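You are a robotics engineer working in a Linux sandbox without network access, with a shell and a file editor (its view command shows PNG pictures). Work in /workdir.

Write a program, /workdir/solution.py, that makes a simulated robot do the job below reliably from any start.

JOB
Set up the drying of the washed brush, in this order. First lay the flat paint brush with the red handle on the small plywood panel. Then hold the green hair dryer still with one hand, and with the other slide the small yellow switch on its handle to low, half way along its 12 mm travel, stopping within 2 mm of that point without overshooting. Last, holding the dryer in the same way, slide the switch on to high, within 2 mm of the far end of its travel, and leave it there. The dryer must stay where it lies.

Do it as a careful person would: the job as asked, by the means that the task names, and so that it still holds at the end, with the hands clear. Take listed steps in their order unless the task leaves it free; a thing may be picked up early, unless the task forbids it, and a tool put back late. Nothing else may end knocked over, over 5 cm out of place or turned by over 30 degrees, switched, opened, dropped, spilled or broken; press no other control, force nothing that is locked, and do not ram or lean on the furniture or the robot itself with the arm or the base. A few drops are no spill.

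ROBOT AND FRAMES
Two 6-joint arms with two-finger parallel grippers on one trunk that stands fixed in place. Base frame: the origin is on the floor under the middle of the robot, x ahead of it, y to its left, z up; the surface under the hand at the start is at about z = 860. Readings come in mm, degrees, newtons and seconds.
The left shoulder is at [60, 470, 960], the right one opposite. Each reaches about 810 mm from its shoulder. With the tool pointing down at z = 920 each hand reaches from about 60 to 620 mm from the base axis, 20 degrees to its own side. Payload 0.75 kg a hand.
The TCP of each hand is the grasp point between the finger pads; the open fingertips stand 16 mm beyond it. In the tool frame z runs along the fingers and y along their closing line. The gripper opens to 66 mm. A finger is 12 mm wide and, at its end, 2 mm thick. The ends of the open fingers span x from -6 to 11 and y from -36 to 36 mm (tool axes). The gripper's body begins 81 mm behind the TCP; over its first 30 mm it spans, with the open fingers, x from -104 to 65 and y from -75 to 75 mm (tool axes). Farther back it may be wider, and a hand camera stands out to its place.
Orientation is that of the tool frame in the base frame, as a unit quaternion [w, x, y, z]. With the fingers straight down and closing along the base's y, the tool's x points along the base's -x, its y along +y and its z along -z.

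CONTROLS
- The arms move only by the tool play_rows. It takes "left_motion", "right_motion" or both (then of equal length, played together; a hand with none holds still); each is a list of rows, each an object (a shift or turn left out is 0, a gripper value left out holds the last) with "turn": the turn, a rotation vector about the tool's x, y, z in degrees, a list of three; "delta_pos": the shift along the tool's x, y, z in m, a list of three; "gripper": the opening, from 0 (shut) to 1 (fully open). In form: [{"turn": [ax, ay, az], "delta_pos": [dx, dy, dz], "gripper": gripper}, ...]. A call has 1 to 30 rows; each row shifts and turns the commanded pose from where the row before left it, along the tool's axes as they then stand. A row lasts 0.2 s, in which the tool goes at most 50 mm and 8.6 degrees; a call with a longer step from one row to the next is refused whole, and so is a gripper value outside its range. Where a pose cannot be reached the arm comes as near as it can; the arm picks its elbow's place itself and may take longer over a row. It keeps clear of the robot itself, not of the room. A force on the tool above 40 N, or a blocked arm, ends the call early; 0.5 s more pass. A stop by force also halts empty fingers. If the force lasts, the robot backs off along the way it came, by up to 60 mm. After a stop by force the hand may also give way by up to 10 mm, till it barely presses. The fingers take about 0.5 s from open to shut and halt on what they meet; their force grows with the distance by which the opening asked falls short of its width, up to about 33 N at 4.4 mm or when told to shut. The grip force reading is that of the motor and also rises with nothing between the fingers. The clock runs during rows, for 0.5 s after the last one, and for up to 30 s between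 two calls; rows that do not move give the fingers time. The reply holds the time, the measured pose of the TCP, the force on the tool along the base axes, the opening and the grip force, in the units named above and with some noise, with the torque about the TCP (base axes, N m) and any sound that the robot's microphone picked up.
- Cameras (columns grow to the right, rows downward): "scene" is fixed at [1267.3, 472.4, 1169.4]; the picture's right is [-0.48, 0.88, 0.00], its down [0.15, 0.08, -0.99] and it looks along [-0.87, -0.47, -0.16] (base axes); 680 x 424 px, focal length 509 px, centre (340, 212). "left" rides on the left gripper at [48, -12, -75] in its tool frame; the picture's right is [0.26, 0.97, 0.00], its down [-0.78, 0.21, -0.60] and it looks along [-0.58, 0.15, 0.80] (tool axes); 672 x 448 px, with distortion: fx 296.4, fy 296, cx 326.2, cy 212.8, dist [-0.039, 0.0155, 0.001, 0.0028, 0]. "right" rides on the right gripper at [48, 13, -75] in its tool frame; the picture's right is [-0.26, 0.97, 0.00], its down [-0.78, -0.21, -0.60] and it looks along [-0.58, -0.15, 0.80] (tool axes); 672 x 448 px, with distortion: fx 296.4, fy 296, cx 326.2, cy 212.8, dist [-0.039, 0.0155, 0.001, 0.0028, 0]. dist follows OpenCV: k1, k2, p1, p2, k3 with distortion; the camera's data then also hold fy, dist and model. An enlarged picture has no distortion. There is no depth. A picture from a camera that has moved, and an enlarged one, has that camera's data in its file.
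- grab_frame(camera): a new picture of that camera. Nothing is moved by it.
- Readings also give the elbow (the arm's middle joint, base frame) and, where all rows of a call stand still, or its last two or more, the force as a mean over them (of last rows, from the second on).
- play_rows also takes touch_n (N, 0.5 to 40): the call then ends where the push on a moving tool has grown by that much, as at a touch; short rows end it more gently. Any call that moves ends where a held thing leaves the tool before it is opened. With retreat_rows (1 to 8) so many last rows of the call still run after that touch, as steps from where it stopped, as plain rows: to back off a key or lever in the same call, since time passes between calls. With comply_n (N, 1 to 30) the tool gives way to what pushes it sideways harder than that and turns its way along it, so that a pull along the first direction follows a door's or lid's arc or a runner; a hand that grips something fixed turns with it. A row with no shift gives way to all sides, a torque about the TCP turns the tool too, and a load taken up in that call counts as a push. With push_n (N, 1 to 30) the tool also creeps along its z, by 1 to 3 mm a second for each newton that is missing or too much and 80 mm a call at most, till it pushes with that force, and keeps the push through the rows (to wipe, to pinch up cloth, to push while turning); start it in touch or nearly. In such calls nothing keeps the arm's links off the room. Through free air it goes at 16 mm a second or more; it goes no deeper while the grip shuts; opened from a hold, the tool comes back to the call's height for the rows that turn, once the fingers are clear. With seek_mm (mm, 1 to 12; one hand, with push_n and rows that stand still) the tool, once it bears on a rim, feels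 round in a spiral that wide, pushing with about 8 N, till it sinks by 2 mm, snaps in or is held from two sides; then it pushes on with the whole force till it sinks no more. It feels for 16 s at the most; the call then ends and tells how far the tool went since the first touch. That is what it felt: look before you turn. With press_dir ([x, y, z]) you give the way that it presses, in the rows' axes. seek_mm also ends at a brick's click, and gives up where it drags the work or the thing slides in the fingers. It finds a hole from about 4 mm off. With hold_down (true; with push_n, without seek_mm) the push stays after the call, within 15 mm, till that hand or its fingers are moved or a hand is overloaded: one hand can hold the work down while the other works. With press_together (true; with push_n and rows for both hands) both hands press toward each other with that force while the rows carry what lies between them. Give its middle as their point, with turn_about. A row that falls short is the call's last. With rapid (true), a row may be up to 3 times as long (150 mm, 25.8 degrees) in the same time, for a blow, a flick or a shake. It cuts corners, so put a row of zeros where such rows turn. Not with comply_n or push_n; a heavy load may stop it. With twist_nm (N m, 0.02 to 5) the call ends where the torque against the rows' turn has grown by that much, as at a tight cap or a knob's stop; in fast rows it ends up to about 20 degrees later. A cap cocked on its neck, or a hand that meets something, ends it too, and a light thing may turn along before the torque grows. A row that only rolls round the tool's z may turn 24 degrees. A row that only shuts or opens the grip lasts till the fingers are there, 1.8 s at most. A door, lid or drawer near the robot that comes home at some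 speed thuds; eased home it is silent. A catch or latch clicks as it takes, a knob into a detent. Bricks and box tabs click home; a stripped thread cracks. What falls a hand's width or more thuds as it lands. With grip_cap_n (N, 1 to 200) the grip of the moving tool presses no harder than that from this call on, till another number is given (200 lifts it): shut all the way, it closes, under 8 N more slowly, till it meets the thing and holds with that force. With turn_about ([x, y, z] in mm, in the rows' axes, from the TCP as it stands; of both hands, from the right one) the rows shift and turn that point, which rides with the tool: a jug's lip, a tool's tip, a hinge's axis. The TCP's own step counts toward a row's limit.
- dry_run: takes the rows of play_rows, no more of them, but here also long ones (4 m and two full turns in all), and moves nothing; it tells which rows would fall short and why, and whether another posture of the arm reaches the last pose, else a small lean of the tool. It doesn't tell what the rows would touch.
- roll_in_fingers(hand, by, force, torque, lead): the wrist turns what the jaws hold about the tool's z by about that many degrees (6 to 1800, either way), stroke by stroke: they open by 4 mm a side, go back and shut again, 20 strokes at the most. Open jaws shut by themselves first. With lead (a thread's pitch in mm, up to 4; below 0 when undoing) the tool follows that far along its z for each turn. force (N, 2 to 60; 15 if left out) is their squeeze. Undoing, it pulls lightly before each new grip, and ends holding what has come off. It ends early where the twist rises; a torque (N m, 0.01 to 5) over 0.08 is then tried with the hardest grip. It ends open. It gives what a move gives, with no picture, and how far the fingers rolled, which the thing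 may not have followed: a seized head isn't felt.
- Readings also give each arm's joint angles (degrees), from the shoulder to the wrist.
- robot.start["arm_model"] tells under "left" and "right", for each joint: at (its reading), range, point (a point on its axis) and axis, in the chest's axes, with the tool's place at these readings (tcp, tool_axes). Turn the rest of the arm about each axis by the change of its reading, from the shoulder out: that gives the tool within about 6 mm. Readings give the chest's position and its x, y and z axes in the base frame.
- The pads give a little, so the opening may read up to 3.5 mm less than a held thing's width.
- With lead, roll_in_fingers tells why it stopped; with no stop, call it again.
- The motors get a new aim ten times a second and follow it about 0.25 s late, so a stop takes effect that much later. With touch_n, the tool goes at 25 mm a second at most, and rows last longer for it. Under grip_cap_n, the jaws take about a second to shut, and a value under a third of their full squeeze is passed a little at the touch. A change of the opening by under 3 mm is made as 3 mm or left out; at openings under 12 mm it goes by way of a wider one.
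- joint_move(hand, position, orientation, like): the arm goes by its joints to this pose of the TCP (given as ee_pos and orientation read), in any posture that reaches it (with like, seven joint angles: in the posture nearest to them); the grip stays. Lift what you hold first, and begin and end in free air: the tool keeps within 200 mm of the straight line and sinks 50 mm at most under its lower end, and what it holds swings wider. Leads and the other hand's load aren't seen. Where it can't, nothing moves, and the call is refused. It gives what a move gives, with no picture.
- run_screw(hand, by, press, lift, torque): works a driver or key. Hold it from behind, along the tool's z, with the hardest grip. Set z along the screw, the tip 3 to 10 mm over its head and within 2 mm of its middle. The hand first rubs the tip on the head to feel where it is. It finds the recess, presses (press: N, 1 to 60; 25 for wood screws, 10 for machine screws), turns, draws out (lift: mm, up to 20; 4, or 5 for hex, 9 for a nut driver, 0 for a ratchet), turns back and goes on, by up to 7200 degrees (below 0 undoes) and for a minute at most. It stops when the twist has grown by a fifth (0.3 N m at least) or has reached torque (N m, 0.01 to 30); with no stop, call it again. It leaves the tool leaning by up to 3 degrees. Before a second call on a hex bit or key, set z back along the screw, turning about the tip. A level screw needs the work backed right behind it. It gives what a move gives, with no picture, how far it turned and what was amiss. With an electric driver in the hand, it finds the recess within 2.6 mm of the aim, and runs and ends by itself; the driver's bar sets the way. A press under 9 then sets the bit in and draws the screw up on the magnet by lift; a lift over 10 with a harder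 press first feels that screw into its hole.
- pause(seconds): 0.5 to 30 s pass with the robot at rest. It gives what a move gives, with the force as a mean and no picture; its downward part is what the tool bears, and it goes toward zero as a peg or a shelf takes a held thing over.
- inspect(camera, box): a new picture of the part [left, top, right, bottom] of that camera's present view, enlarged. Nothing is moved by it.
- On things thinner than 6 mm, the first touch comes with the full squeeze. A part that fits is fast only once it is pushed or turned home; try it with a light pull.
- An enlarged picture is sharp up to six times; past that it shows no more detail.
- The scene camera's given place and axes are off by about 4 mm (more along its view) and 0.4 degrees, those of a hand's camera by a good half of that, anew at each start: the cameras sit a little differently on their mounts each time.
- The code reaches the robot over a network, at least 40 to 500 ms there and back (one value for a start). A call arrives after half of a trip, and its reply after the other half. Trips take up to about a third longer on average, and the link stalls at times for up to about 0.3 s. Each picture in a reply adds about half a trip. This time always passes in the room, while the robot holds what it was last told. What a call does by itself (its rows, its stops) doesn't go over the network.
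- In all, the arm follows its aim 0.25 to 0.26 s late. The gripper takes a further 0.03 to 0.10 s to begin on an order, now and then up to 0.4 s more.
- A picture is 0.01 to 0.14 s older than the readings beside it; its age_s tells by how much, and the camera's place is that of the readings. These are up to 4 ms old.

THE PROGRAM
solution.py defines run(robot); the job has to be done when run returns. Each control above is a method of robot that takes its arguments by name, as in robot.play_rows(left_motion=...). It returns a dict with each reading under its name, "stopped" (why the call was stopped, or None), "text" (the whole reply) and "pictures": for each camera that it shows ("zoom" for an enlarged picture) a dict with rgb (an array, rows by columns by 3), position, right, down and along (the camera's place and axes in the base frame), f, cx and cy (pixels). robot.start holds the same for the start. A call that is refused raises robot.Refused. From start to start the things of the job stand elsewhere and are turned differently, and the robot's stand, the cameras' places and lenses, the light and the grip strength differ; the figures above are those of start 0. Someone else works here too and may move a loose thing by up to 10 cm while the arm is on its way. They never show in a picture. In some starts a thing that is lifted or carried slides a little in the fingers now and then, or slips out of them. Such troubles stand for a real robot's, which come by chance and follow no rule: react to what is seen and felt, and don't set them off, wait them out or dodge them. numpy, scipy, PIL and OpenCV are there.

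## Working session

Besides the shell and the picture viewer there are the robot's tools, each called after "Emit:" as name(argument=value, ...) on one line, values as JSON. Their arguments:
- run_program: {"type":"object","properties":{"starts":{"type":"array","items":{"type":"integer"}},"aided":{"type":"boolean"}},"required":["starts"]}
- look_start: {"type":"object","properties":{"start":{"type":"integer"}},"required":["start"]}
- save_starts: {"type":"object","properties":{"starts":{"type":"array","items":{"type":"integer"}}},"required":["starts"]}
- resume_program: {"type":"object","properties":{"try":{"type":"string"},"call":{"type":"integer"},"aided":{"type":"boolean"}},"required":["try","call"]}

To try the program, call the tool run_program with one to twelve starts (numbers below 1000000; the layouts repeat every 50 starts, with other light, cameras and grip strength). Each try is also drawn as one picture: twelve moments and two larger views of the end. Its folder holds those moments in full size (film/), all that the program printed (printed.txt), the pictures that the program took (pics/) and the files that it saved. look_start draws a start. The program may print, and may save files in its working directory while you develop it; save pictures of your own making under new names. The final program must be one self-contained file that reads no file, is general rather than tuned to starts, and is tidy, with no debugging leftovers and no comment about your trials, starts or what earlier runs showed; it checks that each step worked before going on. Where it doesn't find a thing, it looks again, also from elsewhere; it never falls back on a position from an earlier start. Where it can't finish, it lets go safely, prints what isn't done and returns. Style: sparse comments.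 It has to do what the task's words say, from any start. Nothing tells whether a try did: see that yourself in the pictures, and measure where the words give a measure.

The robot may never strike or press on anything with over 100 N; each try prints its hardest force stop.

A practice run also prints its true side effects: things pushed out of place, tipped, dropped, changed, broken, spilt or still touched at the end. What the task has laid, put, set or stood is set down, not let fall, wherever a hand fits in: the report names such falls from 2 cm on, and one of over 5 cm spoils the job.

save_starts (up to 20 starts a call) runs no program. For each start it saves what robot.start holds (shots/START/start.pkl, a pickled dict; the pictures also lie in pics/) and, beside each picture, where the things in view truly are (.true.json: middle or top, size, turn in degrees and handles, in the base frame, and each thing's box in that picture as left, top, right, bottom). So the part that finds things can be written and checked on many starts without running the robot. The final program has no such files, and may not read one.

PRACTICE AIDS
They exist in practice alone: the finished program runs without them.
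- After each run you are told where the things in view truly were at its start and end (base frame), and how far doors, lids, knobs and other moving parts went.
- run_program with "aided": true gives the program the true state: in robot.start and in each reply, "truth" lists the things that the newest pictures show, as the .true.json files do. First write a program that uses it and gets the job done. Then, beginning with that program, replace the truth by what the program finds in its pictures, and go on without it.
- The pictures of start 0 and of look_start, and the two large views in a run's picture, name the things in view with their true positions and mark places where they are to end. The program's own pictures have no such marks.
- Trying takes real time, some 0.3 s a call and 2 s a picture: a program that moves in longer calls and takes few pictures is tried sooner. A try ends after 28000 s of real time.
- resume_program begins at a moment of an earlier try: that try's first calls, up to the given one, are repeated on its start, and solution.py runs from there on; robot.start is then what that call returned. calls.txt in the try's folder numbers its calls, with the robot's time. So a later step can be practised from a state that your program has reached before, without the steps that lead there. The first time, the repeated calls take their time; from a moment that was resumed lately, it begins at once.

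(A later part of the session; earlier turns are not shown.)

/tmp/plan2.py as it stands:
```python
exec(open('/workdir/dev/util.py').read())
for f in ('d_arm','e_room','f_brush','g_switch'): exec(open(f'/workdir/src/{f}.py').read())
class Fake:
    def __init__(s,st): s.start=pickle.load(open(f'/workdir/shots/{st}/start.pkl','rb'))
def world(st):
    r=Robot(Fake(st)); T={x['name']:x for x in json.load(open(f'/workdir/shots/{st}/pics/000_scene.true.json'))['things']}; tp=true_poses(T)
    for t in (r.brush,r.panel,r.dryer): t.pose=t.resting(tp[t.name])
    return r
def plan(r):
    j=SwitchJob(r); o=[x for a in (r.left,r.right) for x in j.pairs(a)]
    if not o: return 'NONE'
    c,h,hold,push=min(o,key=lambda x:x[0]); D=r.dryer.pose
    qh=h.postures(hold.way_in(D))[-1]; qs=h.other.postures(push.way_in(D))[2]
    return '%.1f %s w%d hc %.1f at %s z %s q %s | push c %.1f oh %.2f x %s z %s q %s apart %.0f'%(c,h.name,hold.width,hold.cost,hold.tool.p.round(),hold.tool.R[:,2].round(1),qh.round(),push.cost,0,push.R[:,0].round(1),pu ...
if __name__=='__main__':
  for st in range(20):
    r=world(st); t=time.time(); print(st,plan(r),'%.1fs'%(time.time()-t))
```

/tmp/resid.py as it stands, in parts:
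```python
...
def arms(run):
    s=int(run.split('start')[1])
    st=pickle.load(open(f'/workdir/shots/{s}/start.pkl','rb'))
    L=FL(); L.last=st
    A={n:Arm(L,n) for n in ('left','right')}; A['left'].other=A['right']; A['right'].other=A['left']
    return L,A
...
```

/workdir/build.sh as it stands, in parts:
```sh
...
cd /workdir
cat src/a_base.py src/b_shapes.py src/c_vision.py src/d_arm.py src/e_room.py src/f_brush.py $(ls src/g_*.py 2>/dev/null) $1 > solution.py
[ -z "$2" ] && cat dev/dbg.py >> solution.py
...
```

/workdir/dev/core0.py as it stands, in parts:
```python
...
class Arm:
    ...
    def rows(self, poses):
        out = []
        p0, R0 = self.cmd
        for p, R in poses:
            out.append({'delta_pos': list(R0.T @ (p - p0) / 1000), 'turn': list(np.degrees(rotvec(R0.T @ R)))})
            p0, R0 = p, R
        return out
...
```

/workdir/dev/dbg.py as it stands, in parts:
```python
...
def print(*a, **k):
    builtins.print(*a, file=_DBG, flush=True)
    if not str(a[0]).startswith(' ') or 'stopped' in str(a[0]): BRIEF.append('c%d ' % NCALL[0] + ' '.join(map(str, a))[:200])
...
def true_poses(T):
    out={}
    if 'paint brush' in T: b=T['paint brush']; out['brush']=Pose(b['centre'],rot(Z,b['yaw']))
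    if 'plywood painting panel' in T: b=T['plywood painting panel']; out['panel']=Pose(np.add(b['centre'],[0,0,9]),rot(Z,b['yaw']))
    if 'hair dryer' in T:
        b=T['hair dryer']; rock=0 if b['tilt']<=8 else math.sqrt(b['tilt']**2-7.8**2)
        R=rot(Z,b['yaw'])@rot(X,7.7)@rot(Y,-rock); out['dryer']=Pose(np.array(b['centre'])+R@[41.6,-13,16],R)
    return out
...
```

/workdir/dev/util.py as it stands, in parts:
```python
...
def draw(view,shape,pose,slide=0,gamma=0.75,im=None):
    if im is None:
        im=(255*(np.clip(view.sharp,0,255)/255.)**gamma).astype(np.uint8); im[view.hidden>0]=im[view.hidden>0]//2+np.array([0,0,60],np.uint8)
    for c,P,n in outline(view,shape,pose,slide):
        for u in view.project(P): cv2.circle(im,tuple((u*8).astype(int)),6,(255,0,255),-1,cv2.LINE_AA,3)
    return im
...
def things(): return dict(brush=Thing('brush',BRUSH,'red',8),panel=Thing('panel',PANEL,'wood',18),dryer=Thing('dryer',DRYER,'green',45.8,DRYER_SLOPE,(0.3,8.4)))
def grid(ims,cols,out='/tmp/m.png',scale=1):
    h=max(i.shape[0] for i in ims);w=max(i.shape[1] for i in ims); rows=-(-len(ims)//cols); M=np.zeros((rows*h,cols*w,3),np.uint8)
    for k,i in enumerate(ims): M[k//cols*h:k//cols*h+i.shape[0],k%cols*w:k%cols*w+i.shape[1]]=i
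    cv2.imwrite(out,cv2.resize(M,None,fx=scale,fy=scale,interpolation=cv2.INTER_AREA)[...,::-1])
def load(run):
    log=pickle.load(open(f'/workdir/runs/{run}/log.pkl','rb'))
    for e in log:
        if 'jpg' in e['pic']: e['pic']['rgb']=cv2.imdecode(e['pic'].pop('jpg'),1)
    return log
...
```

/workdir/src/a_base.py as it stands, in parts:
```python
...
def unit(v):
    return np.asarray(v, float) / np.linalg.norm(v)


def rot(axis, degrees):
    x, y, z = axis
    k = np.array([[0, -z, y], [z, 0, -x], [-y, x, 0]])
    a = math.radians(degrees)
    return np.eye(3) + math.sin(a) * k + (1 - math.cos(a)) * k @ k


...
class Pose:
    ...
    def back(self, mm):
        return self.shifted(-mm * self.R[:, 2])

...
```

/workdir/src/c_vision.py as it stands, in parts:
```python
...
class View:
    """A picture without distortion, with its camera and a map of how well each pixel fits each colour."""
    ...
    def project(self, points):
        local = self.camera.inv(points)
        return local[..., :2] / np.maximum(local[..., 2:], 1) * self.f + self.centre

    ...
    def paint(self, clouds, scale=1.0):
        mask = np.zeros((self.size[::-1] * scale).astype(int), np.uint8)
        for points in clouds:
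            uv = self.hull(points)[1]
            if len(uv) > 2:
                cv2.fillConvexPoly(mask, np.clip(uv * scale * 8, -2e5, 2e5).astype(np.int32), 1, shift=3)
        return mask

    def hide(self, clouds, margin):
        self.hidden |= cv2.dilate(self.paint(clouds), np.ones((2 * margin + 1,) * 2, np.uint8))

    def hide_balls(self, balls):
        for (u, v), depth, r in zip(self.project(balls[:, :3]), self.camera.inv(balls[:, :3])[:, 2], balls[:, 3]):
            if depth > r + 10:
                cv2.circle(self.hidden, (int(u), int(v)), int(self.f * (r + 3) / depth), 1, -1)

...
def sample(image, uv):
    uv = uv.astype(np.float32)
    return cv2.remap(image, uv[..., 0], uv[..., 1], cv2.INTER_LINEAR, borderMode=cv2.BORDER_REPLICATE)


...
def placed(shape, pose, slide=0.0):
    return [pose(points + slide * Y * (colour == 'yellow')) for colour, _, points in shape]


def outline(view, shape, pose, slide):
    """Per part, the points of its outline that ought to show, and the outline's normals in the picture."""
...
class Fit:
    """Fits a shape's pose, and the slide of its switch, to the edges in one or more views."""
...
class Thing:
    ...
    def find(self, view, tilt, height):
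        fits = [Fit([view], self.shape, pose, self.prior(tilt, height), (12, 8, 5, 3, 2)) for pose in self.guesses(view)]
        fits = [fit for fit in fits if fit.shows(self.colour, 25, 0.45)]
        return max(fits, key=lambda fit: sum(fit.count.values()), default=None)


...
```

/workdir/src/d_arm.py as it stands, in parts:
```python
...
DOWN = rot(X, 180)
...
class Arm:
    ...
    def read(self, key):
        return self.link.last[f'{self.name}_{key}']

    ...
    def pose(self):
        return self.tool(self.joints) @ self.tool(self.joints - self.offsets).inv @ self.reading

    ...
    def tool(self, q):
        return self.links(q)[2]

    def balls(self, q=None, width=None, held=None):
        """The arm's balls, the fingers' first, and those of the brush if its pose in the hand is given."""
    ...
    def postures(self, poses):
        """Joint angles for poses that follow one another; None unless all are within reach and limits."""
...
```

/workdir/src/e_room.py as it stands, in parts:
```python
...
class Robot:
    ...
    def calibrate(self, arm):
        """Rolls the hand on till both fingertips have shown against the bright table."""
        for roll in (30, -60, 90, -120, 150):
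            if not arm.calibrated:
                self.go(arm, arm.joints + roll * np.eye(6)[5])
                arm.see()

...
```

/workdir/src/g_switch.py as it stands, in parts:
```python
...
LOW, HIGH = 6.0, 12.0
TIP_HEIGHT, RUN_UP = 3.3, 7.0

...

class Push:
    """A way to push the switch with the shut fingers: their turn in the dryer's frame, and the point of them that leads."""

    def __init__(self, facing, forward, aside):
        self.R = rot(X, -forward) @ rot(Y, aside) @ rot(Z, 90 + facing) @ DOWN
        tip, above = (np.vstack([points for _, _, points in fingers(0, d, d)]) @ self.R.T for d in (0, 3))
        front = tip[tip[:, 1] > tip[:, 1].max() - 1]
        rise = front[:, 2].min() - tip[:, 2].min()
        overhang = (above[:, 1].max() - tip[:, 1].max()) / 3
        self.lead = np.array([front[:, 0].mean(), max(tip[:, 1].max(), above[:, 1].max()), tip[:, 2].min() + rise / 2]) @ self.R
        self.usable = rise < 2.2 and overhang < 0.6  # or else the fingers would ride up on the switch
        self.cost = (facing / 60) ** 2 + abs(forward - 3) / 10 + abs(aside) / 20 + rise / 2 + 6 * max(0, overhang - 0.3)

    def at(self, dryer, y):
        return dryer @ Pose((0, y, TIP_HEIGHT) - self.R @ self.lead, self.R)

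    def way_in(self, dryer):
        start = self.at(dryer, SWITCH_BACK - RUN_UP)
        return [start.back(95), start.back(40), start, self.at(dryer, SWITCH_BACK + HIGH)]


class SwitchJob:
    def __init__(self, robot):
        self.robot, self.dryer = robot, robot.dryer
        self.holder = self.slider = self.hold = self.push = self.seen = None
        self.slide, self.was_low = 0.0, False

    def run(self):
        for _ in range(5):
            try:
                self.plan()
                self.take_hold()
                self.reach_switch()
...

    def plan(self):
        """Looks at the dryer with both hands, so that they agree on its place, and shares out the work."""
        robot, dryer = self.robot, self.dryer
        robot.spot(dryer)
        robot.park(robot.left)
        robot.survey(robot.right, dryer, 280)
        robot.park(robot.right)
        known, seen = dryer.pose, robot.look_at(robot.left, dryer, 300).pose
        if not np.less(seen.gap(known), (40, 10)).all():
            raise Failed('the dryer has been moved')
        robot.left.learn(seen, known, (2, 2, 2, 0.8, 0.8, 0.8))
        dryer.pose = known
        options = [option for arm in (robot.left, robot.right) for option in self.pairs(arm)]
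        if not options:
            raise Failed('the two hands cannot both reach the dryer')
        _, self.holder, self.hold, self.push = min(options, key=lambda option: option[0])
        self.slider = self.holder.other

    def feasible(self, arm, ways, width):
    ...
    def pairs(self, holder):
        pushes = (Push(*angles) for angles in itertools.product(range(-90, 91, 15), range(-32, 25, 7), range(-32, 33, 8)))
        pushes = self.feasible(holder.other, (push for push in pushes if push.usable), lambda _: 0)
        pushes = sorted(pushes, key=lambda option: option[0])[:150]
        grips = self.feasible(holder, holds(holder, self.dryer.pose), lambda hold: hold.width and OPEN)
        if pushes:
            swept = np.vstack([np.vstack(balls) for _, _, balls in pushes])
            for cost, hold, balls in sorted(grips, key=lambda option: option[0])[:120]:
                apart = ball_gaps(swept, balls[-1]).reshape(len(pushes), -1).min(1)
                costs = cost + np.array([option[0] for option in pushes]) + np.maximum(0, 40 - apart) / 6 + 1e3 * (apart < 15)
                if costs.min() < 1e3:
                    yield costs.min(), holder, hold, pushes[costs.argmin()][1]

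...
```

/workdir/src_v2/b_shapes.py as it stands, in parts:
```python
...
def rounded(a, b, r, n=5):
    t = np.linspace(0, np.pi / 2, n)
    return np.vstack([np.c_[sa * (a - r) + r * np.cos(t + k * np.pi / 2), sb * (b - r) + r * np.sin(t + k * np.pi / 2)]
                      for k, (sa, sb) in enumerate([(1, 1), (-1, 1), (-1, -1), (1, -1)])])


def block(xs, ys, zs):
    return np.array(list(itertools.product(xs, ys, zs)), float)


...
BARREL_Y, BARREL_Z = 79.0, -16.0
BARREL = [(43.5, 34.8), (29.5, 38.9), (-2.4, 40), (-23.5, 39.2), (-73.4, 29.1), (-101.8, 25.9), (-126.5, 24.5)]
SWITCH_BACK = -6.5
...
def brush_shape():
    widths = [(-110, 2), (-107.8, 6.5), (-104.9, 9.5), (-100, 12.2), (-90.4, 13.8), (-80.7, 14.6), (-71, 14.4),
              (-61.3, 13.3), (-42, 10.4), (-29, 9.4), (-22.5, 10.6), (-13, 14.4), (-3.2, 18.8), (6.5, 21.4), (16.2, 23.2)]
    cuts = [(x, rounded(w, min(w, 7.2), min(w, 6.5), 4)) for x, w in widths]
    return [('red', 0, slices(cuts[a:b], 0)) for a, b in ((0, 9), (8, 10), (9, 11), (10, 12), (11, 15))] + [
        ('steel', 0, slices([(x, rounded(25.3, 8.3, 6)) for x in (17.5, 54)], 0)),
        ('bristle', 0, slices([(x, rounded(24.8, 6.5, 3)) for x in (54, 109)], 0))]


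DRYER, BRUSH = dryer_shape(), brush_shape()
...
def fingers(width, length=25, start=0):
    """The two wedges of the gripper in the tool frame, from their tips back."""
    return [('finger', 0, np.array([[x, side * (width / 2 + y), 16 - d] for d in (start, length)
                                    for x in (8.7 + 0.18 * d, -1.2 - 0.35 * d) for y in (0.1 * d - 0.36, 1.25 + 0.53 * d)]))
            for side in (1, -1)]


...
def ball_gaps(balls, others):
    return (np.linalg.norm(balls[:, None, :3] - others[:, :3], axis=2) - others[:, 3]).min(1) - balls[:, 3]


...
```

```bash
cd /workdir; cp -r src src_v3; python3 - <<'E'
s=open('src/g_switch.py').read()
a=s.index('class Push:'); b=s.index('class SwitchJob:')
new='''class Push:
    """A way to push the switch with one finger as the grip closes (way -1) or opens (way 1), while the arm rests."""

    def __init__(self, way, facing, yaw, pitch, aside):
        R = rot(Z, yaw) @ rot(X, -way * pitch) @ rot(Y, aside) @ rot(Z, facing) @ DOWN
        self.way, self.side = way, way * np.sign(R[1, 1])
        self.width = 44.0 if way < 0 else 13.0
        finger = np.vstack([fingers(0, d, d)[int(self.side < 0)][2] for d in range(8)])
        height = finger @ R[2] - min(finger @ R[2])
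        low = finger[height < 3.5] @ R.T
        self.lead = np.array([low[:, 0].mean(), low[:, 1].max(), low[:, 2].min()]) @ R
        stroke = self.side * way * R[:, 1]
        at = (0, SWITCH_BACK, TIP_HEIGHT) - RUN_UP * stroke - 4 * stroke * [1, 0, 1]
        self.tool = Pose(at - R @ self.tip(self.width), R)
        points = self.tool(np.vstack([cloud for d in range(0, 64, 6) for _, _, cloud in fingers(self.width, d, d)]))
        radius = np.interp(points[:, 0], *np.transpose(BARREL[::-1]))
        self.gap = min(np.hypot(points[:, 1] - BARREL_Y, points[:, 2] - BARREL_Z) - radius)
        steep = unit(self.tool((48, 0, -75)))[2]
        self.cost = (1 + way) + (yaw / 16) ** 2 + pitch / 5 + (aside / 30) ** 2 + max(0, 0.7 - steep) * 8 + max(0, 8 - self.gap) / 2

    def tip(self, width):
        return self.lead + self.side * width / 2 * Y

    def way_in(self, dryer):
        return [(dryer @ self.tool).back(mm) for mm in (95, 40, 0)]


PUSHES = [push for push in itertools.starmap(Push, itertools.product(
    (-1, 1), (0, 180), range(-24, 25, 8), (0, 5, 10), range(-56, 57, 8))) if push.gap > 3]


'''
s=s[:a]+new+s[b:]
s=s.replace("TIP_HEIGHT, RUN_UP = 3.3, 7.0","TIP_HEIGHT, RUN_UP = 3.0, 4.0")
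s=s.replace('''        pushes = (Push(*angles) for angles in itertools.product(range(-90, 91, 15), range(-32, 25, 7), range(-32, 33, 8)))
        pushes = self.feasible(holder.other, (push for push in pushes if push.usable), lambda _: 0)
''','''        pushes = self.feasible(holder.other, PUSHES, lambda push: push.width)
''')
open('src/g_switch.py','w').write(s)
E
cat > /tmp/plan3.py <<'E'
exec(open('/tmp/plan2.py').read().split('def plan')[0])
import random
def plan(r):
    j=SwitchJob(r); o=[x for a in (r.left,r.right) for x in j.pairs(a)]
    if not o: return 'NONE'
    c,h,hold,push=min(o,key=lambda x:x[0]); D=r.dryer.pose
    qh=h.postures(hold.way_in(D))[-1]; qs=h.other.postures(push.way_in(D))[2]
    return '%.1f %s w%d hc %.1f q %s | way %d c %.1f gap %.0f x %s y %s z %s q %s apart %.0f'%(c,h.name,hold.width,hold.cost,qh.round(),push.way,push.cost,push.gap,push.tool.R[:,0].round(1),push.tool.R[:,1].round(1),push.tool.R[:,2].round(1),qs.round(),ball_gaps(h.balls(qh,hold.width and 66),h.other.balls(qs,push.width)).min())
if __name__=='__main__':
  print(len(PUSHES))
  for st in range(20):
    r=world(st); t=time.time(); print(st,r.dryer.pose.p[:2].round(),round(r.dryer.pose.yaw),plan(r).replace('. ',' '),'%.1fs'%(time.time()-t))
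E
python3 /tmp/plan3.py; python3 -c "
import json
for s in (0,1,5,6): print([t for t in json.load(open(f'/workdir/shots/{s}/pics/000_scene.true.json'))['things'] if 'dryer' in t['name']])"
```

```text
1230
0 [ 359. -134.] -140 6.4 left w38 hc 1.1 q [-70  32  91  55  18 112.] | way -1 c 1.6 gap 8 x [ 0.9  0.3 -0.4] y [ 0.3 -1   0 ] z [-0.4 -0.1 -0.9] q [ 49  10 106  -7  42  -4.] apart 35 2.7s
1 [ 534. -231.] -90 18.8 left w0 hc 15.5 q [-46  66  30  -0   8   0.] | way -1 c 0.0 gap 9 x [1 0 0.] y [ 0 -1  0.] z [ 0 -0 -1.] q [ 28  35  64  -4  74 -61.] apart 50 0.6s
2 [ 443. -146.] -61 2.2 left w54 hc 0.4 q [ -45   38   74  -28   35 -147.] | way -1 c 0.0 gap 9 x [1 0 0.] y [ 0 -1  0.] z [ 0 -0 -1.] q [ 45  29  74 -11  71 -72.] apart 46 3.6s
3 [ 451. -242.] -35 2.0 left w54 hc 0.0 q [-66  56  41  31  56 139.] | way -1 c 0.0 gap 9 x [1 0 0.] y [ 0 -1  0.] z [ 0 -0 -1.] q [  34   16   95   -6   58 -109.] apart 40 2.0s
4 [409. -73.] -119 5.5 right w38 hc 1.7 q [ 73  43  71 -47  82 -65.] | way -1 c 1.6 gap 7 x [0.8 0  0.5] y [-0 -1  0.] z [ 0.5 -0  -0.8] q [-46  54  38 -38  71 -98.] apart 41 3.5s
5 [ 578. -198.] 91 13.6 left w0 hc 9.6 q [-56  56  43   0  13  -0.] | way -1 c 1.6 gap 7 x [0.8 0  0.5] y [-0 -1  0.] z [ 0.5 -0  -0.8] q [ 17  47  49  33  83 104.] apart 45 0.4s
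6 [569. -44.] 90 8.7 right w54 hc 0.0 q [ 25  34  76  33  67 105.] | way 1 c 7.7 gap 19 x [-0.5 -0.2  0.8] y [-0.4  0.9 -0 ] z [-0.8 -0.3 -0.6] q [ -36   61   32  -39   47 -137.] apart 112 1.6s
7 [ 475. -111.] -20 2.0 left w54 hc 0.0 q [-64  36  79  43  49 113.] | way -1 c 0.0 gap 9 x [1 0 0.] y [ 0 -1  0.] z [ 0 -0 -1.] q [  43   35   65   -4   69 -116.] apart 40 3.4s
8 [529. -52.] -23 3.0 left w54 hc 0.2 q [-55  30  96  67  32  98.] | way -1 c 0.5 gap 10 x [-1  -0.1 -0.3] y [-0.1  1   0 ] z [ 0.3  0  -1 ] q [ 48  51  38 -20  74  66.] apart 50 3.7s
9 [ 489. -159.] -110 5.5 left w38 hc 1.4 q [-69  57  48  60  43 -88.] | way -1 c 1.4 gap 7 x [-0.9 -0.1  0.4] y [-0.1  1   0 ] z [-0.4 -0.1 -0.9] q [ 33  28  77   7  60 130.] apart 40 1.2s
10 [601. -75.] -3 3.1 left w54 hc 0.2 q [-57  50  51  41  65 115.] | way -1 c 1.9 gap 10 x [-0.9 -0.1 -0.4] y [-0.1  1   0.1] z [ 0.4  0.1 -0.9] q [38 55 30 -4 67 36.] apart 41 1.9s
11 [522.  10.] 31 3.0 left w54 hc 0.9 q [-70  47  61  51  83  64.] | way -1 c 1.0 gap 9 x [-0.9 -0.1 -0.4] y [-0.1  1   0 ] z [ 0.4  0.1 -0.9] q [45 56 29  5 69  8.] apart 43 2.2s
12 [ 470. -113.] 170 4.9 right w54 hc 1.4 q [27 37 64 -0 66 38.] | way -1 c 2.8 gap 10 x [-0.7  0.2  0.6] y [0.3 1  0 ] z [-0.6  0.2 -0.8] q [-61  57  33  22  53 135.] apart 60 2.4s
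13 [ 406. -108.] -141 6.9 left w38 hc 1.1 q [-63  31  93  47  12 126.] | way -1 c 1.6 gap 8 x [ 0.9  0.3 -0.4] y [ 0.3 -1   0 ] z [-0.4 -0.1 -0.9] q [47 19 93 -5 46 -7.] apart 35 2.5s
14 [ 377. -100.] -115 1.3 left w54 hc 0.4 q [-43  51  48 -28  54 -90.] | way -1 c 0.1 gap 9 x [ 1   0  -0.1] y [ 0 -1  0.] z [-0.1 -0  -1 ] q [ 51  23  84  -6  63 -12.] apart 43 3.4s
15 [515. -72.] 58 4.4 left w54 hc 1.9 q [-67  52  44  25  55  46.] | way -1 c 0.3 gap 8 x [1  0  0.3] y [-0 -1  0.] z [ 0.3 -0  -1 ] q [ 38  45  48  13  75 159.] apart 42 1.5s
16 [ 436. -181.] -48 0.2 left w54 hc 0.2 q [-59  36  76  26  31 154.] | way -1 c 0.0 gap 9 x [1 0 0.] y [ 0 -1  0.] z [ 0 -0 -1.] q [ 38  22  85   0  64 -94.] apart 54 2.6s
17 [463. -67.] -34 2.5 left w54 hc 0.0 q [-56  25  98  44  30 126.] | way -1 c 0.0 gap 9 x [1 0 0.] y [ 0 -1  0.] z [ 0 -0 -1.] q [ 48  42  52  -7  77 -97.] apart 40 3.3s
18 [419. -25.] -88 2.6 left w54 hc 0.2 q [ -35   35   77  -24   47 -113.] | way -1 c 0.3 gap 8 x [ 1   0  -0.3] y [ 0 -1  0.] z [-0.3 -0  -1 ] q [ 51  42  52  -1  75 -42.] apart 59 3.5s
19 [ 356. -108.] -173 3.0 right w54 hc 0.8 q [38 37 64 -7 83 32.] | way -1 c 2.1 gap 10 x [-0.8  0.2  0.5] y [0.3 1  0 ] z [-0.5  0.1 -0.8] q [-72  53  39  29  68 109.] apart 60 3.7s
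[{'name': 'hair dryer', 'centre': [401.0, -119.0, 891.0], 'size': [170.0, 212.0, 80.0], 'yaw': -140.0, 'tilt': 8, 'foot_top_z': [837.0, 945.0], 'box': [237, 235, 334, 284]}, {'name': 'hair dryer switch', 'centre': [358.0, -134.0, 910.0], 'handles': [[358.0, -133.0, 913.0]], 'moves': 'slides', 'axis': [0.63, -0.76, 0.13], 'now': -0.0, 'shut_open': [0.0, 12.0]}, {'name': 'hair dryer impeller', 'centre': [399.0, -205.0, 900.0], 'moves': 'turns', 'axis': [-0.77, -0.64, 0.0], 'pivot': [399.0, -205.0, 900.0], 'now': -0.5, 'shut_open': [0.0, 360.0]}]
[{'name': 'hair dryer', 'centre': [549.0, -189.0, 892.0], 'size': [170.0, 212.0, 80.0], 'yaw': -90.0, 'tilt': 8, 'foot_top_z': [837.0, 946.0], 'box': [154, 245, 257, 301]}, {'name': 'hair dryer switch', 'centre': [534.0, -231.0, 911.0], 'handles': [[533.0, -231.0, 914.0]], 'moves': 'slides', 'axis': [0.99, -0.01, 0.14], 'now': -0.0, 'shut_open': [0.0, 12.0], 'box': [206, 251, 214, 256]}]
[{'name': 'hair dryer', 'centre': [564.0, -240.0, 891.0], 'size': [170.0, 212.0, 80.0], 'yaw': 91.0, 'tilt': 8, 'foot_top_z': [837.0, 945.0], 'box': [227, 202, 311, 248]}, {'name': 'hair dryer impeller', 'centre': [497.0, -186.0, 900.0], 'moves': 'turns', 'axis': [-0.02, 1.0, 0.0], 'pivot': [497.0, -186.0, 900.0], 'now': -1.5, 'shut_open': [0.0, 360.0], 'box': [285, 219, 305, 238]}]
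[{'name': 'hair dryer', 'centre': [554.0, -86.0, 891.0], 'size': [170.0, 212.0, 80.0], 'yaw': 90.0, 'tilt': 8, 'foot_top_z': [837.0, 945.0], 'box': [315, 238, 430, 334]}, {'name': 'hair dryer switch', 'centre': [570.0, -44.0, 911.0], 'handles': [[570.0, -44.0, 914.0]], 'moves': 'slides', 'axis': [-0.99, 0.01, 0.13], 'now': -0.0, 'shut_open': [0.0, 12.0], 'box': [399, 275, 408, 282]}]
```

```bash
cd /workdir; cat > /tmp/bias.py <<'E'
exec(open('/tmp/resid.py').read().split("if __name__")[0])
OFF={('015_start2','right'):[-0.08,-0.54,0.52,0.93,-0.84,1.85],('016_start7','right'):[-1.19,0.66,-1.82,2.09,2.9,-0.93],('016_start6','right'):[-0.05,-0.88,1.13,0.62,-1.48,-2.83],('016_start1','right'):[-0.91,0.14,-0.54,1.93,0.74,-0.1],('016_start6','left'):[0.18,-0.66,0.68,-1.25,-0.86,0.34],('016_start7','left'):[-0.88,-0.11,-0.21,0.87,-0.72,2.53]}
ims=[];rows=[]
for run in ('016_start7','016_start6','016_start1'):
    L,A=arms(run)
    for k,e in enumerate(load(run)[:24]):
        if e['cam']=='scene' or e['zoom'] or (run,e['cam']) not in OFF: continue
        L.last=e['state']; a=A[e['cam']]; a.calibrate(e['pic']); a.offsets=np.array(OFF[run,e['cam']])
        v=View(e['pic'],a.white,a.pose@a.lens)
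        v.hide(placed(fingers(a.width,62),a.pose),int(1+v.f/100)); v.hide_balls(a.other.balls())
        true=true_poses(e['truth']).get('brush')
        if true is None or min(abs(true.p[2]-868),abs(true.p[2]-886))>1: continue
        def prior(p): return np.r_[(p.p[2]-true.p[2])/0.05,p.R[2,:2]*57/0.03]
        f=Fit([v],BRUSH,true,prior,(8,5,3,2,2))
        if sum(f.count.values())<100: continue
        o=[]
        for (view,own,sl,n,seen,per,rough) in f.pairs:
            d=-((view.project(f.pose(own))-seen)*n).sum(1)
            for p,x in zip(own,d): rows.append((*p,x,per))
            o.append((own[:,0].mean().round(),np.median(d).round(2)))
        print(run,k,e['cam'],'dist %.0f'%np.linalg.norm(true.p-v.camera.p),[(int(a),float(b)) for a,b in o])
        uv=v.project(f.pose(block((-115,115),(-35,35),(0,)))); lo=np.clip(uv.min(0),0,None).astype(int); hi=uv.max(0).astype(int)
        im=cv2.resize(v.sharp[lo[1]:hi[1],lo[0]:hi[0]].clip(0,255).astype(np.uint8),None,fx=3,fy=3,interpolation=cv2.INTER_CUBIC)
        for c,P,n in outline(v,BRUSH,f.pose,0):
            for u in v.project(P): cv2.circle(im,tuple((((u-lo+0.5)*3-0.5)*8).astype(int)),8,(0,255,255),-1,cv2.LINE_AA,3)
        ims.append(im[:640,:800])
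R=np.array(rows)
for a,b in ((-111,-107),(-107,-95),(-95,-80),(-80,-60),(-60,-40),(-40,-25),(-25,-10),(-10,5),(5,17),(54,80),(80,106),(106,111)):
    m=(R[:,0]>=a)&(R[:,0]<b)
    print(a,b,m.sum(),['%.2f px %.2f mm'%(np.median(R[m&k,3]),np.median(R[m&k,3]/R[m&k,4])) if (m&k).sum()>5 else None for k in (R[:,4]<1.0,(R[:,4]>=1)&(R[:,4]<1.5),R[:,4]>=1.5)])
grid([ims[i] for i in (1,2,4,5,7,8) if i<len(ims)],3,scale=0.7)
E
python3 /tmp/bias.py
```

```text
016_start7 1 right dist 357 [(-78, 0.45), (-36, 0.23), (-26, 0.44), (-18, 0.33), (1, 0.68), (88, 1.2)]
016_start7 3 right dist 413 [(-77, 0.52), (-36, 0.04), (-26, 0.48), (-17, 0.64), (-1, 1.47), (90, 0.59)]
016_start7 5 right dist 257 [(-78, 1.16), (-36, 0.53), (-26, 0.25), (-18, -0.21), (2, 0.15), (59, 0.52)]
016_start7 6 right dist 217 [(-77, 2.03), (-36, 1.53), (-26, 0.91), (-18, -0.12), (-7, -0.0)]
016_start7 14 left dist 367 [(-79, 0.7), (-36, 0.47), (-26, -0.04), (-18, -0.38), (0, 0.13), (91, 0.84)]
016_start7 15 left dist 291 [(-79, 0.67), (-36, 0.59), (-26, 0.32), (-18, -0.4), (1, 0.07), (85, 0.83)]
016_start7 18 left dist 362 [(-79, 0.81), (-36, 0.53), (-26, 0.35), (-18, 0.05), (-1, -0.09), (90, 0.66)]
016_start7 21 right dist 396 [(-78, 0.2), (-36, 0.57), (-25, 0.52), (-18, -0.2), (-1, -0.39), (75, 1.21)]
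016_start6 2 right dist 479 [(-79, 0.46), (-36, 0.4), (-26, 0.2), (-16, -0.02), (0, 0.03), (91, 0.52)]
016_start6 3 right dist 458 [(-79, 0.61), (-36, 0.35), (-26, -0.15), (-17, -0.8), (-3, -0.54), (78, 0.07)]
016_start6 5 right dist 438 [(-79, 0.39), (-35, 0.46), (-26, 1.26), (-18, 0.41), (-1, 0.58), (90, 3.47)]
016_start6 7 right dist 250 [(-78, 0.64), (-36, 0.21), (-26, 0.25), (-18, -0.12), (1, 0.23), (94, 1.28)]
016_start6 8 right dist 209 [(-77, 1.03), (-35, 0.59), (-26, 0.5), (-18, -0.36), (-9, -0.39)]
016_start6 9 right dist 157 [(-77, 1.61), (-35, 0.83), (-26, 0.33), (-19, -0.52), (-13, 0.4)]
016_start6 15 left dist 364 [(-77, 0.81), (-35, 0.41), (-25, 0.35), (-18, -0.04), (1, 0.18), (91, 0.5)]
016_start6 16 left dist 271 [(-61, 0.69), (-35, 0.45), (-25, 0.26), (-18, -0.07), (1, 0.32), (92, 0.45)]
016_start6 17 left dist 260 [(-60, 0.73), (-35, 0.37), (-26, 0.41), (-18, -0.05), (1, 0.36), (93, 0.6)]
016_start6 18 left dist 201 [(-42, 1.32), (-33, 0.34), (-26, 0.22), (-18, -0.09), (1, 0.59), (88, 2.24)]
016_start6 22 left dist 364 [(-75, 0.84), (-35, 0.41), (-25, 0.34), (-18, 0.09), (1, 0.25), (91, 0.47)]
016_start6 23 left dist 272 [(-61, 0.71), (-35, 0.41), (-25, 0.24), (-18, -0.04), (0, 0.39), (91, 0.44)]
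016_start1 2 right dist 395 [(-79, 0.24), (-36, 0.23), (-26, 0.57), (-18, 0.62), (0, 1.02), (93, 2.06)]
016_start1 4 right dist 251 [(-76, 0.58), (-35, 0.1), (-26, 0.38), (-18, -0.04), (1, 0.52), (94, 1.21)]
016_start1 5 right dist 211 [(-77, 1.19), (-36, 0.68), (-26, 0.51), (-18, -0.5), (-7, -0.42)]
016_start1 6 right dist 155 [(-77, 1.39), (-35, 0.95), (-26, 0.49), (-19, -0.69)]
-111 -107 121 ['0.63 px 0.68 mm', '0.66 px 0.53 mm', '3.48 px 1.77 mm']
-107 -95 249 ['1.04 px 1.18 mm', '0.93 px 0.78 mm', '2.15 px 1.23 mm']
-95 -80 269 ['0.83 px 0.92 mm', '0.86 px 0.72 mm', '1.40 px 0.87 mm']
-80 -60 404 ['0.60 px 0.64 mm', '0.72 px 0.58 mm', '1.06 px 0.66 mm']
-60 -40 477 ['0.51 px 0.54 mm', '0.42 px 0.36 mm', '0.85 px 0.50 mm']
-40 -25 511 ['0.39 px 0.47 mm', '0.37 px 0.31 mm', '0.71 px 0.36 mm']
-25 -10 565 ['0.10 px 0.13 mm', '-0.04 px -0.03 mm', '-0.12 px -0.07 mm']
-10 5 313 ['0.06 px 0.07 mm', '0.11 px 0.10 mm', '0.08 px 0.05 mm']
5 17 198 ['0.47 px 0.56 mm', '0.59 px 0.49 mm', '1.06 px 0.65 mm']
54 80 288 ['0.58 px 0.72 mm', '0.67 px 0.60 mm', '0.31 px 0.20 mm']
80 106 262 ['0.64 px 0.81 mm', '0.92 px 0.76 mm', '1.75 px 1.12 mm']
106 111 320 ['0.88 px 1.16 mm', '1.62 px 1.33 mm', '4.18 px 2.67 mm']
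```

View /tmp/m.png

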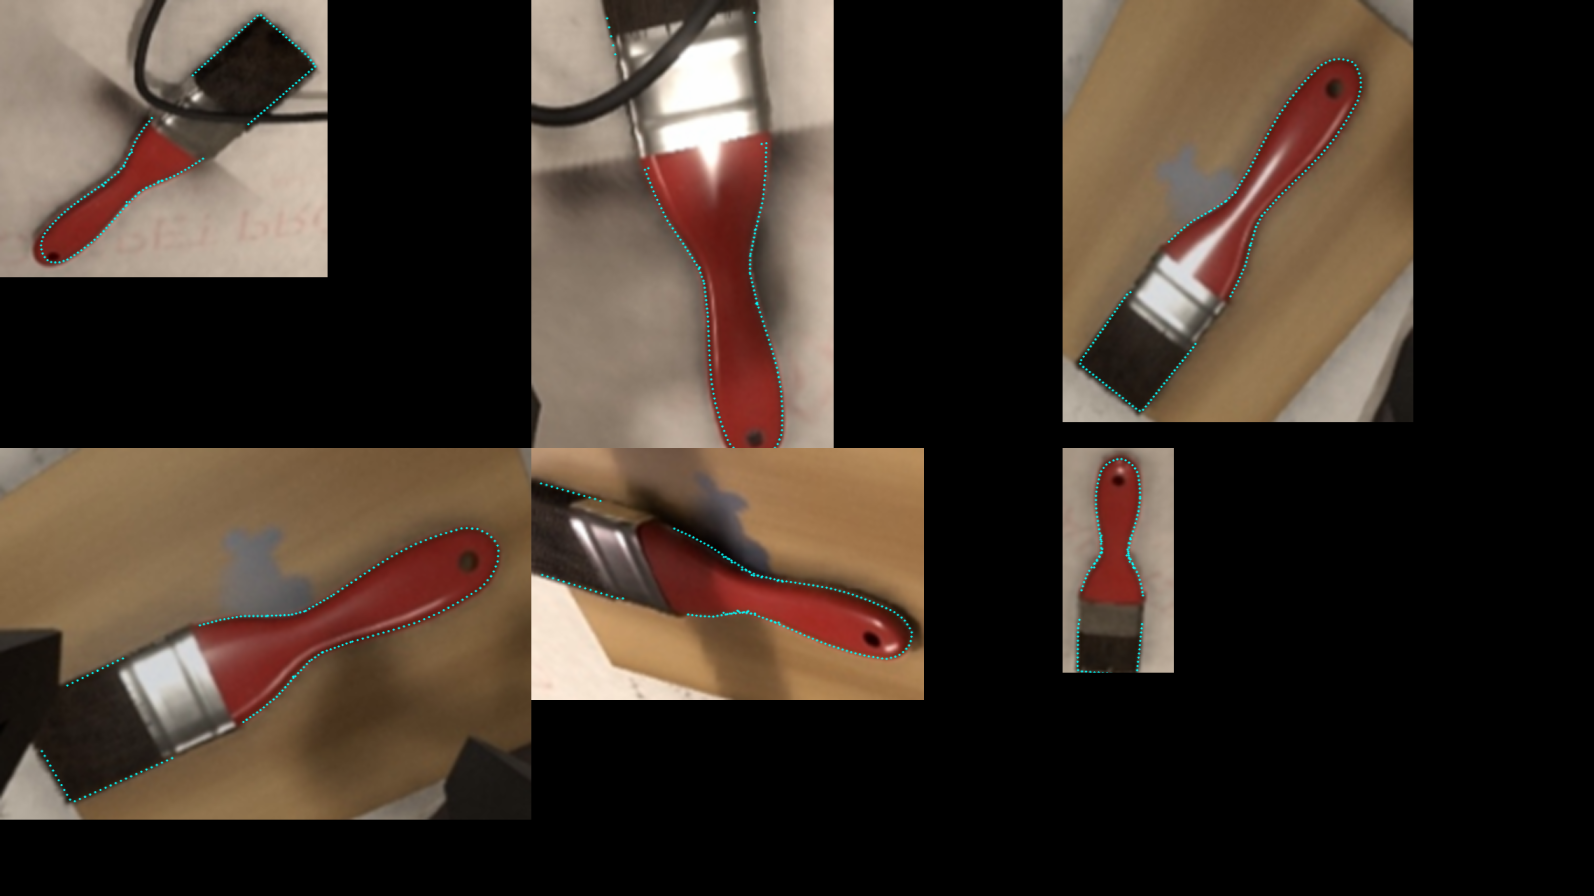

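```bash
cd /workdir; python3 - <<'E'
s=open('src/b_shapes.py').read()
a=s.index("    widths = [(-110, 2)"); b=s.index("    cuts =")
s=s[:a]+'''    widths = [(-110.5, 2.4), (-108.3, 7), (-105.2, 10.3), (-100, 13.1), (-90.4, 14.6), (-80.7, 15.3), (-71, 15), (-61.3, 13.85),
              (-42, 10.8), (-29, 9.75), (-22.5, 10.6), (-13, 14.35), (-3.2, 18.9), (6.5, 21.8), (16.4, 23.8)]
'''+s[b:]
s=s.replace("rounded(24.8, 6.5, 3)) for x in (54, 109)","rounded(25.5, 7, 3)) for x in (54, 110.3)")
open('src/b_shapes.py','w').write(s)
E
python3 /tmp/bias.py | tail -12; python3 /tmp/resid.py 016_start6 016_start7 016_start1 | grep -E "brush|offs" | cut -c1-200
```

```text
-111 -107 144 ['0.53 px 0.60 mm', '0.14 px 0.12 mm', '0.73 px 0.40 mm']
-107 -95 256 ['0.31 px 0.35 mm', '0.19 px 0.17 mm', '0.46 px 0.23 mm']
-95 -80 271 ['0.15 px 0.16 mm', '0.07 px 0.05 mm', '0.10 px 0.06 mm']
-80 -60 421 ['0.14 px 0.16 mm', '0.10 px 0.08 mm', '0.30 px 0.13 mm']
-60 -40 490 ['0.17 px 0.18 mm', '0.02 px 0.02 mm', '0.25 px 0.12 mm']
-40 -25 554 ['0.09 px 0.11 mm', '-0.03 px -0.03 mm', '0.18 px 0.08 mm']
-25 -10 583 ['0.05 px 0.06 mm', '-0.12 px -0.10 mm', '-0.50 px -0.25 mm']
-10 5 315 ['-0.13 px -0.15 mm', '-0.05 px -0.04 mm', '0.01 px 0.00 mm']
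5 17 209 ['0.12 px 0.14 mm', '0.04 px 0.04 mm', '0.48 px 0.29 mm']
54 80 289 ['0.11 px 0.13 mm', '0.12 px 0.09 mm', '-0.01 px -0.01 mm']
80 106 252 ['0.22 px 0.27 mm', '0.22 px 0.20 mm', '0.53 px 0.34 mm']
106 111 336 ['0.26 px 0.34 mm', '0.12 px 0.12 mm', '1.07 px 0.68 mm']
016_start6 left offsets [ 0.18 -0.66  0.68 -1.25 -0.86  0.34]
016_start6 right offsets [-0.12 -0.78  0.95  0.79 -1.35 -2.86]
    brush 2 [ 50.   9.  69.   0. 103.  80.] raw [-13.1 -15.1   6.4  -1.4   0.1  -2.6] res [-0.2  0.8  1.   0.  -0.   0.3]
    brush 3 [ 50.   9.  69.   0. 103.  20.] raw [-12.7 -17.3   7.5  -2.7  -1.   -2.7] res [ 0.2 -1.4  2.  -1.3 -1.2  0.2]
    brush 7 [ 10.   1.  96.   1.  70. 152.] raw [-5.7 -0.8 -1.9 -0.7  1.4 -2.2] res [-1.8  2.7 -0.6 -0.4  0.2  0.3]
    brush 8 [ 32.   8. 101. -25.  74. -89.] raw [-1.9 -4.4  5.3 -3.4  1.5 -2.2] res [-0.6  1.2  2.8 -2.7  2.   0.6]
    brush 9 [ 30.  12. 106. -27.  65. -88.] raw [-2.  -3.1  2.  -1.6  2.  -2. ] res [-1.1  1.6 -0.  -0.9  2.6  0.6]
016_start7 left offsets [-0.88 -0.11 -0.21  0.87 -0.72  2.53]
016_start7 right offsets [-1.23  0.72 -1.92  2.2   2.94 -0.99]
    brush 1 [39.  0. 84. -0. 97. 68.] raw [ 7.6 -1.4  6.1 -4.8 -3.6 -2.1] res [-5.1 -0.6  5.3 -4.2 -0.8 -1.9]
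    brush 5 [ 22.  -4. 100.  -3.  68. 151.] raw [ 4.9 -2.8  1.6 -0.5 -0.4 -0.1] res [-3.1 -1.7  4.4  0.6  1.9 -0.7]
    brush 6 [  4. -17. 129.  19.  47. 125.] raw [-1.5 -6.   2.6  2.9  1.2  0.1] res [-1.6 -1.8  9.6  4.9  2.7 -0.1]
016_start1 right offsets [-0.97  0.21 -0.71  2.    0.81 -0.16]
    brush 2 [ 33.  30.  42.  -1.  93. 123.] raw [ 5.5  5.4 15.  -2.5  3.2 -1.3] res [ 0.5  8.  11.  -1.1  4.5 -1.5]
    brush 4 [ 11.  10.  83.  -2.  73. 151.] raw [-0.1 -3.2  0.5 -2.1 -0.7  1.2] res [-2.1  1.   1.7 -0.2  0.   0.3]
    brush 5 [ 33.  14.  92. -27.  76. -92.] raw [ 4.2  3.3  6.3 -2.7  0.4  1.4] res [-1.2  1.9  2.3 -1.3  1.6 -0.2]
```

```bash
cd /workdir; cat >> src/c_vision.py <<'E'
def brush_gaps(points):
    """How far points in the brush's frame lie outside its outline."""
    x, y = points[..., 0], points[..., 1]
    return np.maximum(abs(x) - 110, abs(y) - np.interp(x, (-110, -85, -29, 17), (8, 15.5, 10, 25.5)))


def find_cord(view, brush, dryer):
    """The thin dark line on the table round the brush, in the brush's frame, with the stretch that lies across it."""
    x, y = np.meshgrid(np.arange(-260, 261, 2.0), np.arange(-200, 201, 2.0))
    plane = np.dstack([x, y, 0 * x])
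    uv = view.project(brush(plane))
    light = sample(view.light, uv)
    ground = cv2.morphologyEx(light, cv2.MORPH_CLOSE, cv2.getStructuringElement(cv2.MORPH_ELLIPSE, (9, 9)))
    covered = sample(view.hidden | view.paint(placed(DRYER, dryer)), uv) | (sample(view.paint(placed(BRUSH, brush)), uv))
    covered = cv2.dilate(covered | ((uv < 0) | (uv > view.size)).any(2), np.ones((3, 3), np.uint8))
    dark = (light < 0.55 * ground) & (ground > 0.25) & (covered == 0)
    _, labels, stats, _ = cv2.connectedComponentsWithStats(dark.astype(np.uint8))
    cord = plane[dark & (stats[:, 2:4].max(1) > 9)[labels]]
    close = cord[brush_gaps(cord) < 12][::3]
    across = [close[:, None] + share * (close - close[:, None]) for share in (0.2, 0.35, 0.5)]
    across = np.unique(np.reshape(across, (-1, 3)) // 2 * 2, axis=0)
    return np.vstack([cord, across[brush_gaps(across) < 0]])


E
cat > /tmp/cord.py <<'E'
exec(open('/tmp/resid.py').read().split("if __name__")[0])
ims=[];gs=[]
for run in sys.argv[1:]:
    L,A=arms(run); T=things(); n=0
    for k,e in enumerate(load(run)[:9]):
        if e['cam']!='right' or e['zoom']: continue
        L.last=e['state']; a=A[e['cam']]; a.calibrate(e['pic'])
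        v=View(e['pic'],a.white,a.pose@a.lens)
        v.hide(placed(fingers(a.width,62),a.pose),int(1+v.f/100)); v.hide_balls(a.other.balls())
        tp=true_poses(e['truth']); T['brush'].pose=tp['brush']
        if run.endswith('3') and len(gs)<2: gs.append(np.dstack([v.colour['green']*255]*3).astype(np.uint8))
        f=T['brush'].find(v,2,20)
        if not f or sum(f.count.values())<90 or n>1: continue
        C=find_cord(v,f.pose,tp['dryer']); im=draw(v,BRUSH,f.pose); n+=1
        for u in v.project(f.pose(C)): cv2.circle(im,tuple((u*8).astype(int)),6,(0,255,0),-1,cv2.LINE_AA,3)
        cv2.putText(im,'%s %d gap %.0f'%(run,k,brush_gaps(C).min() if len(C) else 999),(5,440),0,0.7,(255,255,0),2); ims.append(im)
grid(ims+gs,3,scale=0.8)
E
python3 /tmp/cord.py 016_start7 016_start9 016_start3 016_start1 016_start5 016_start6 015_start2
```

```text
(no output)
```

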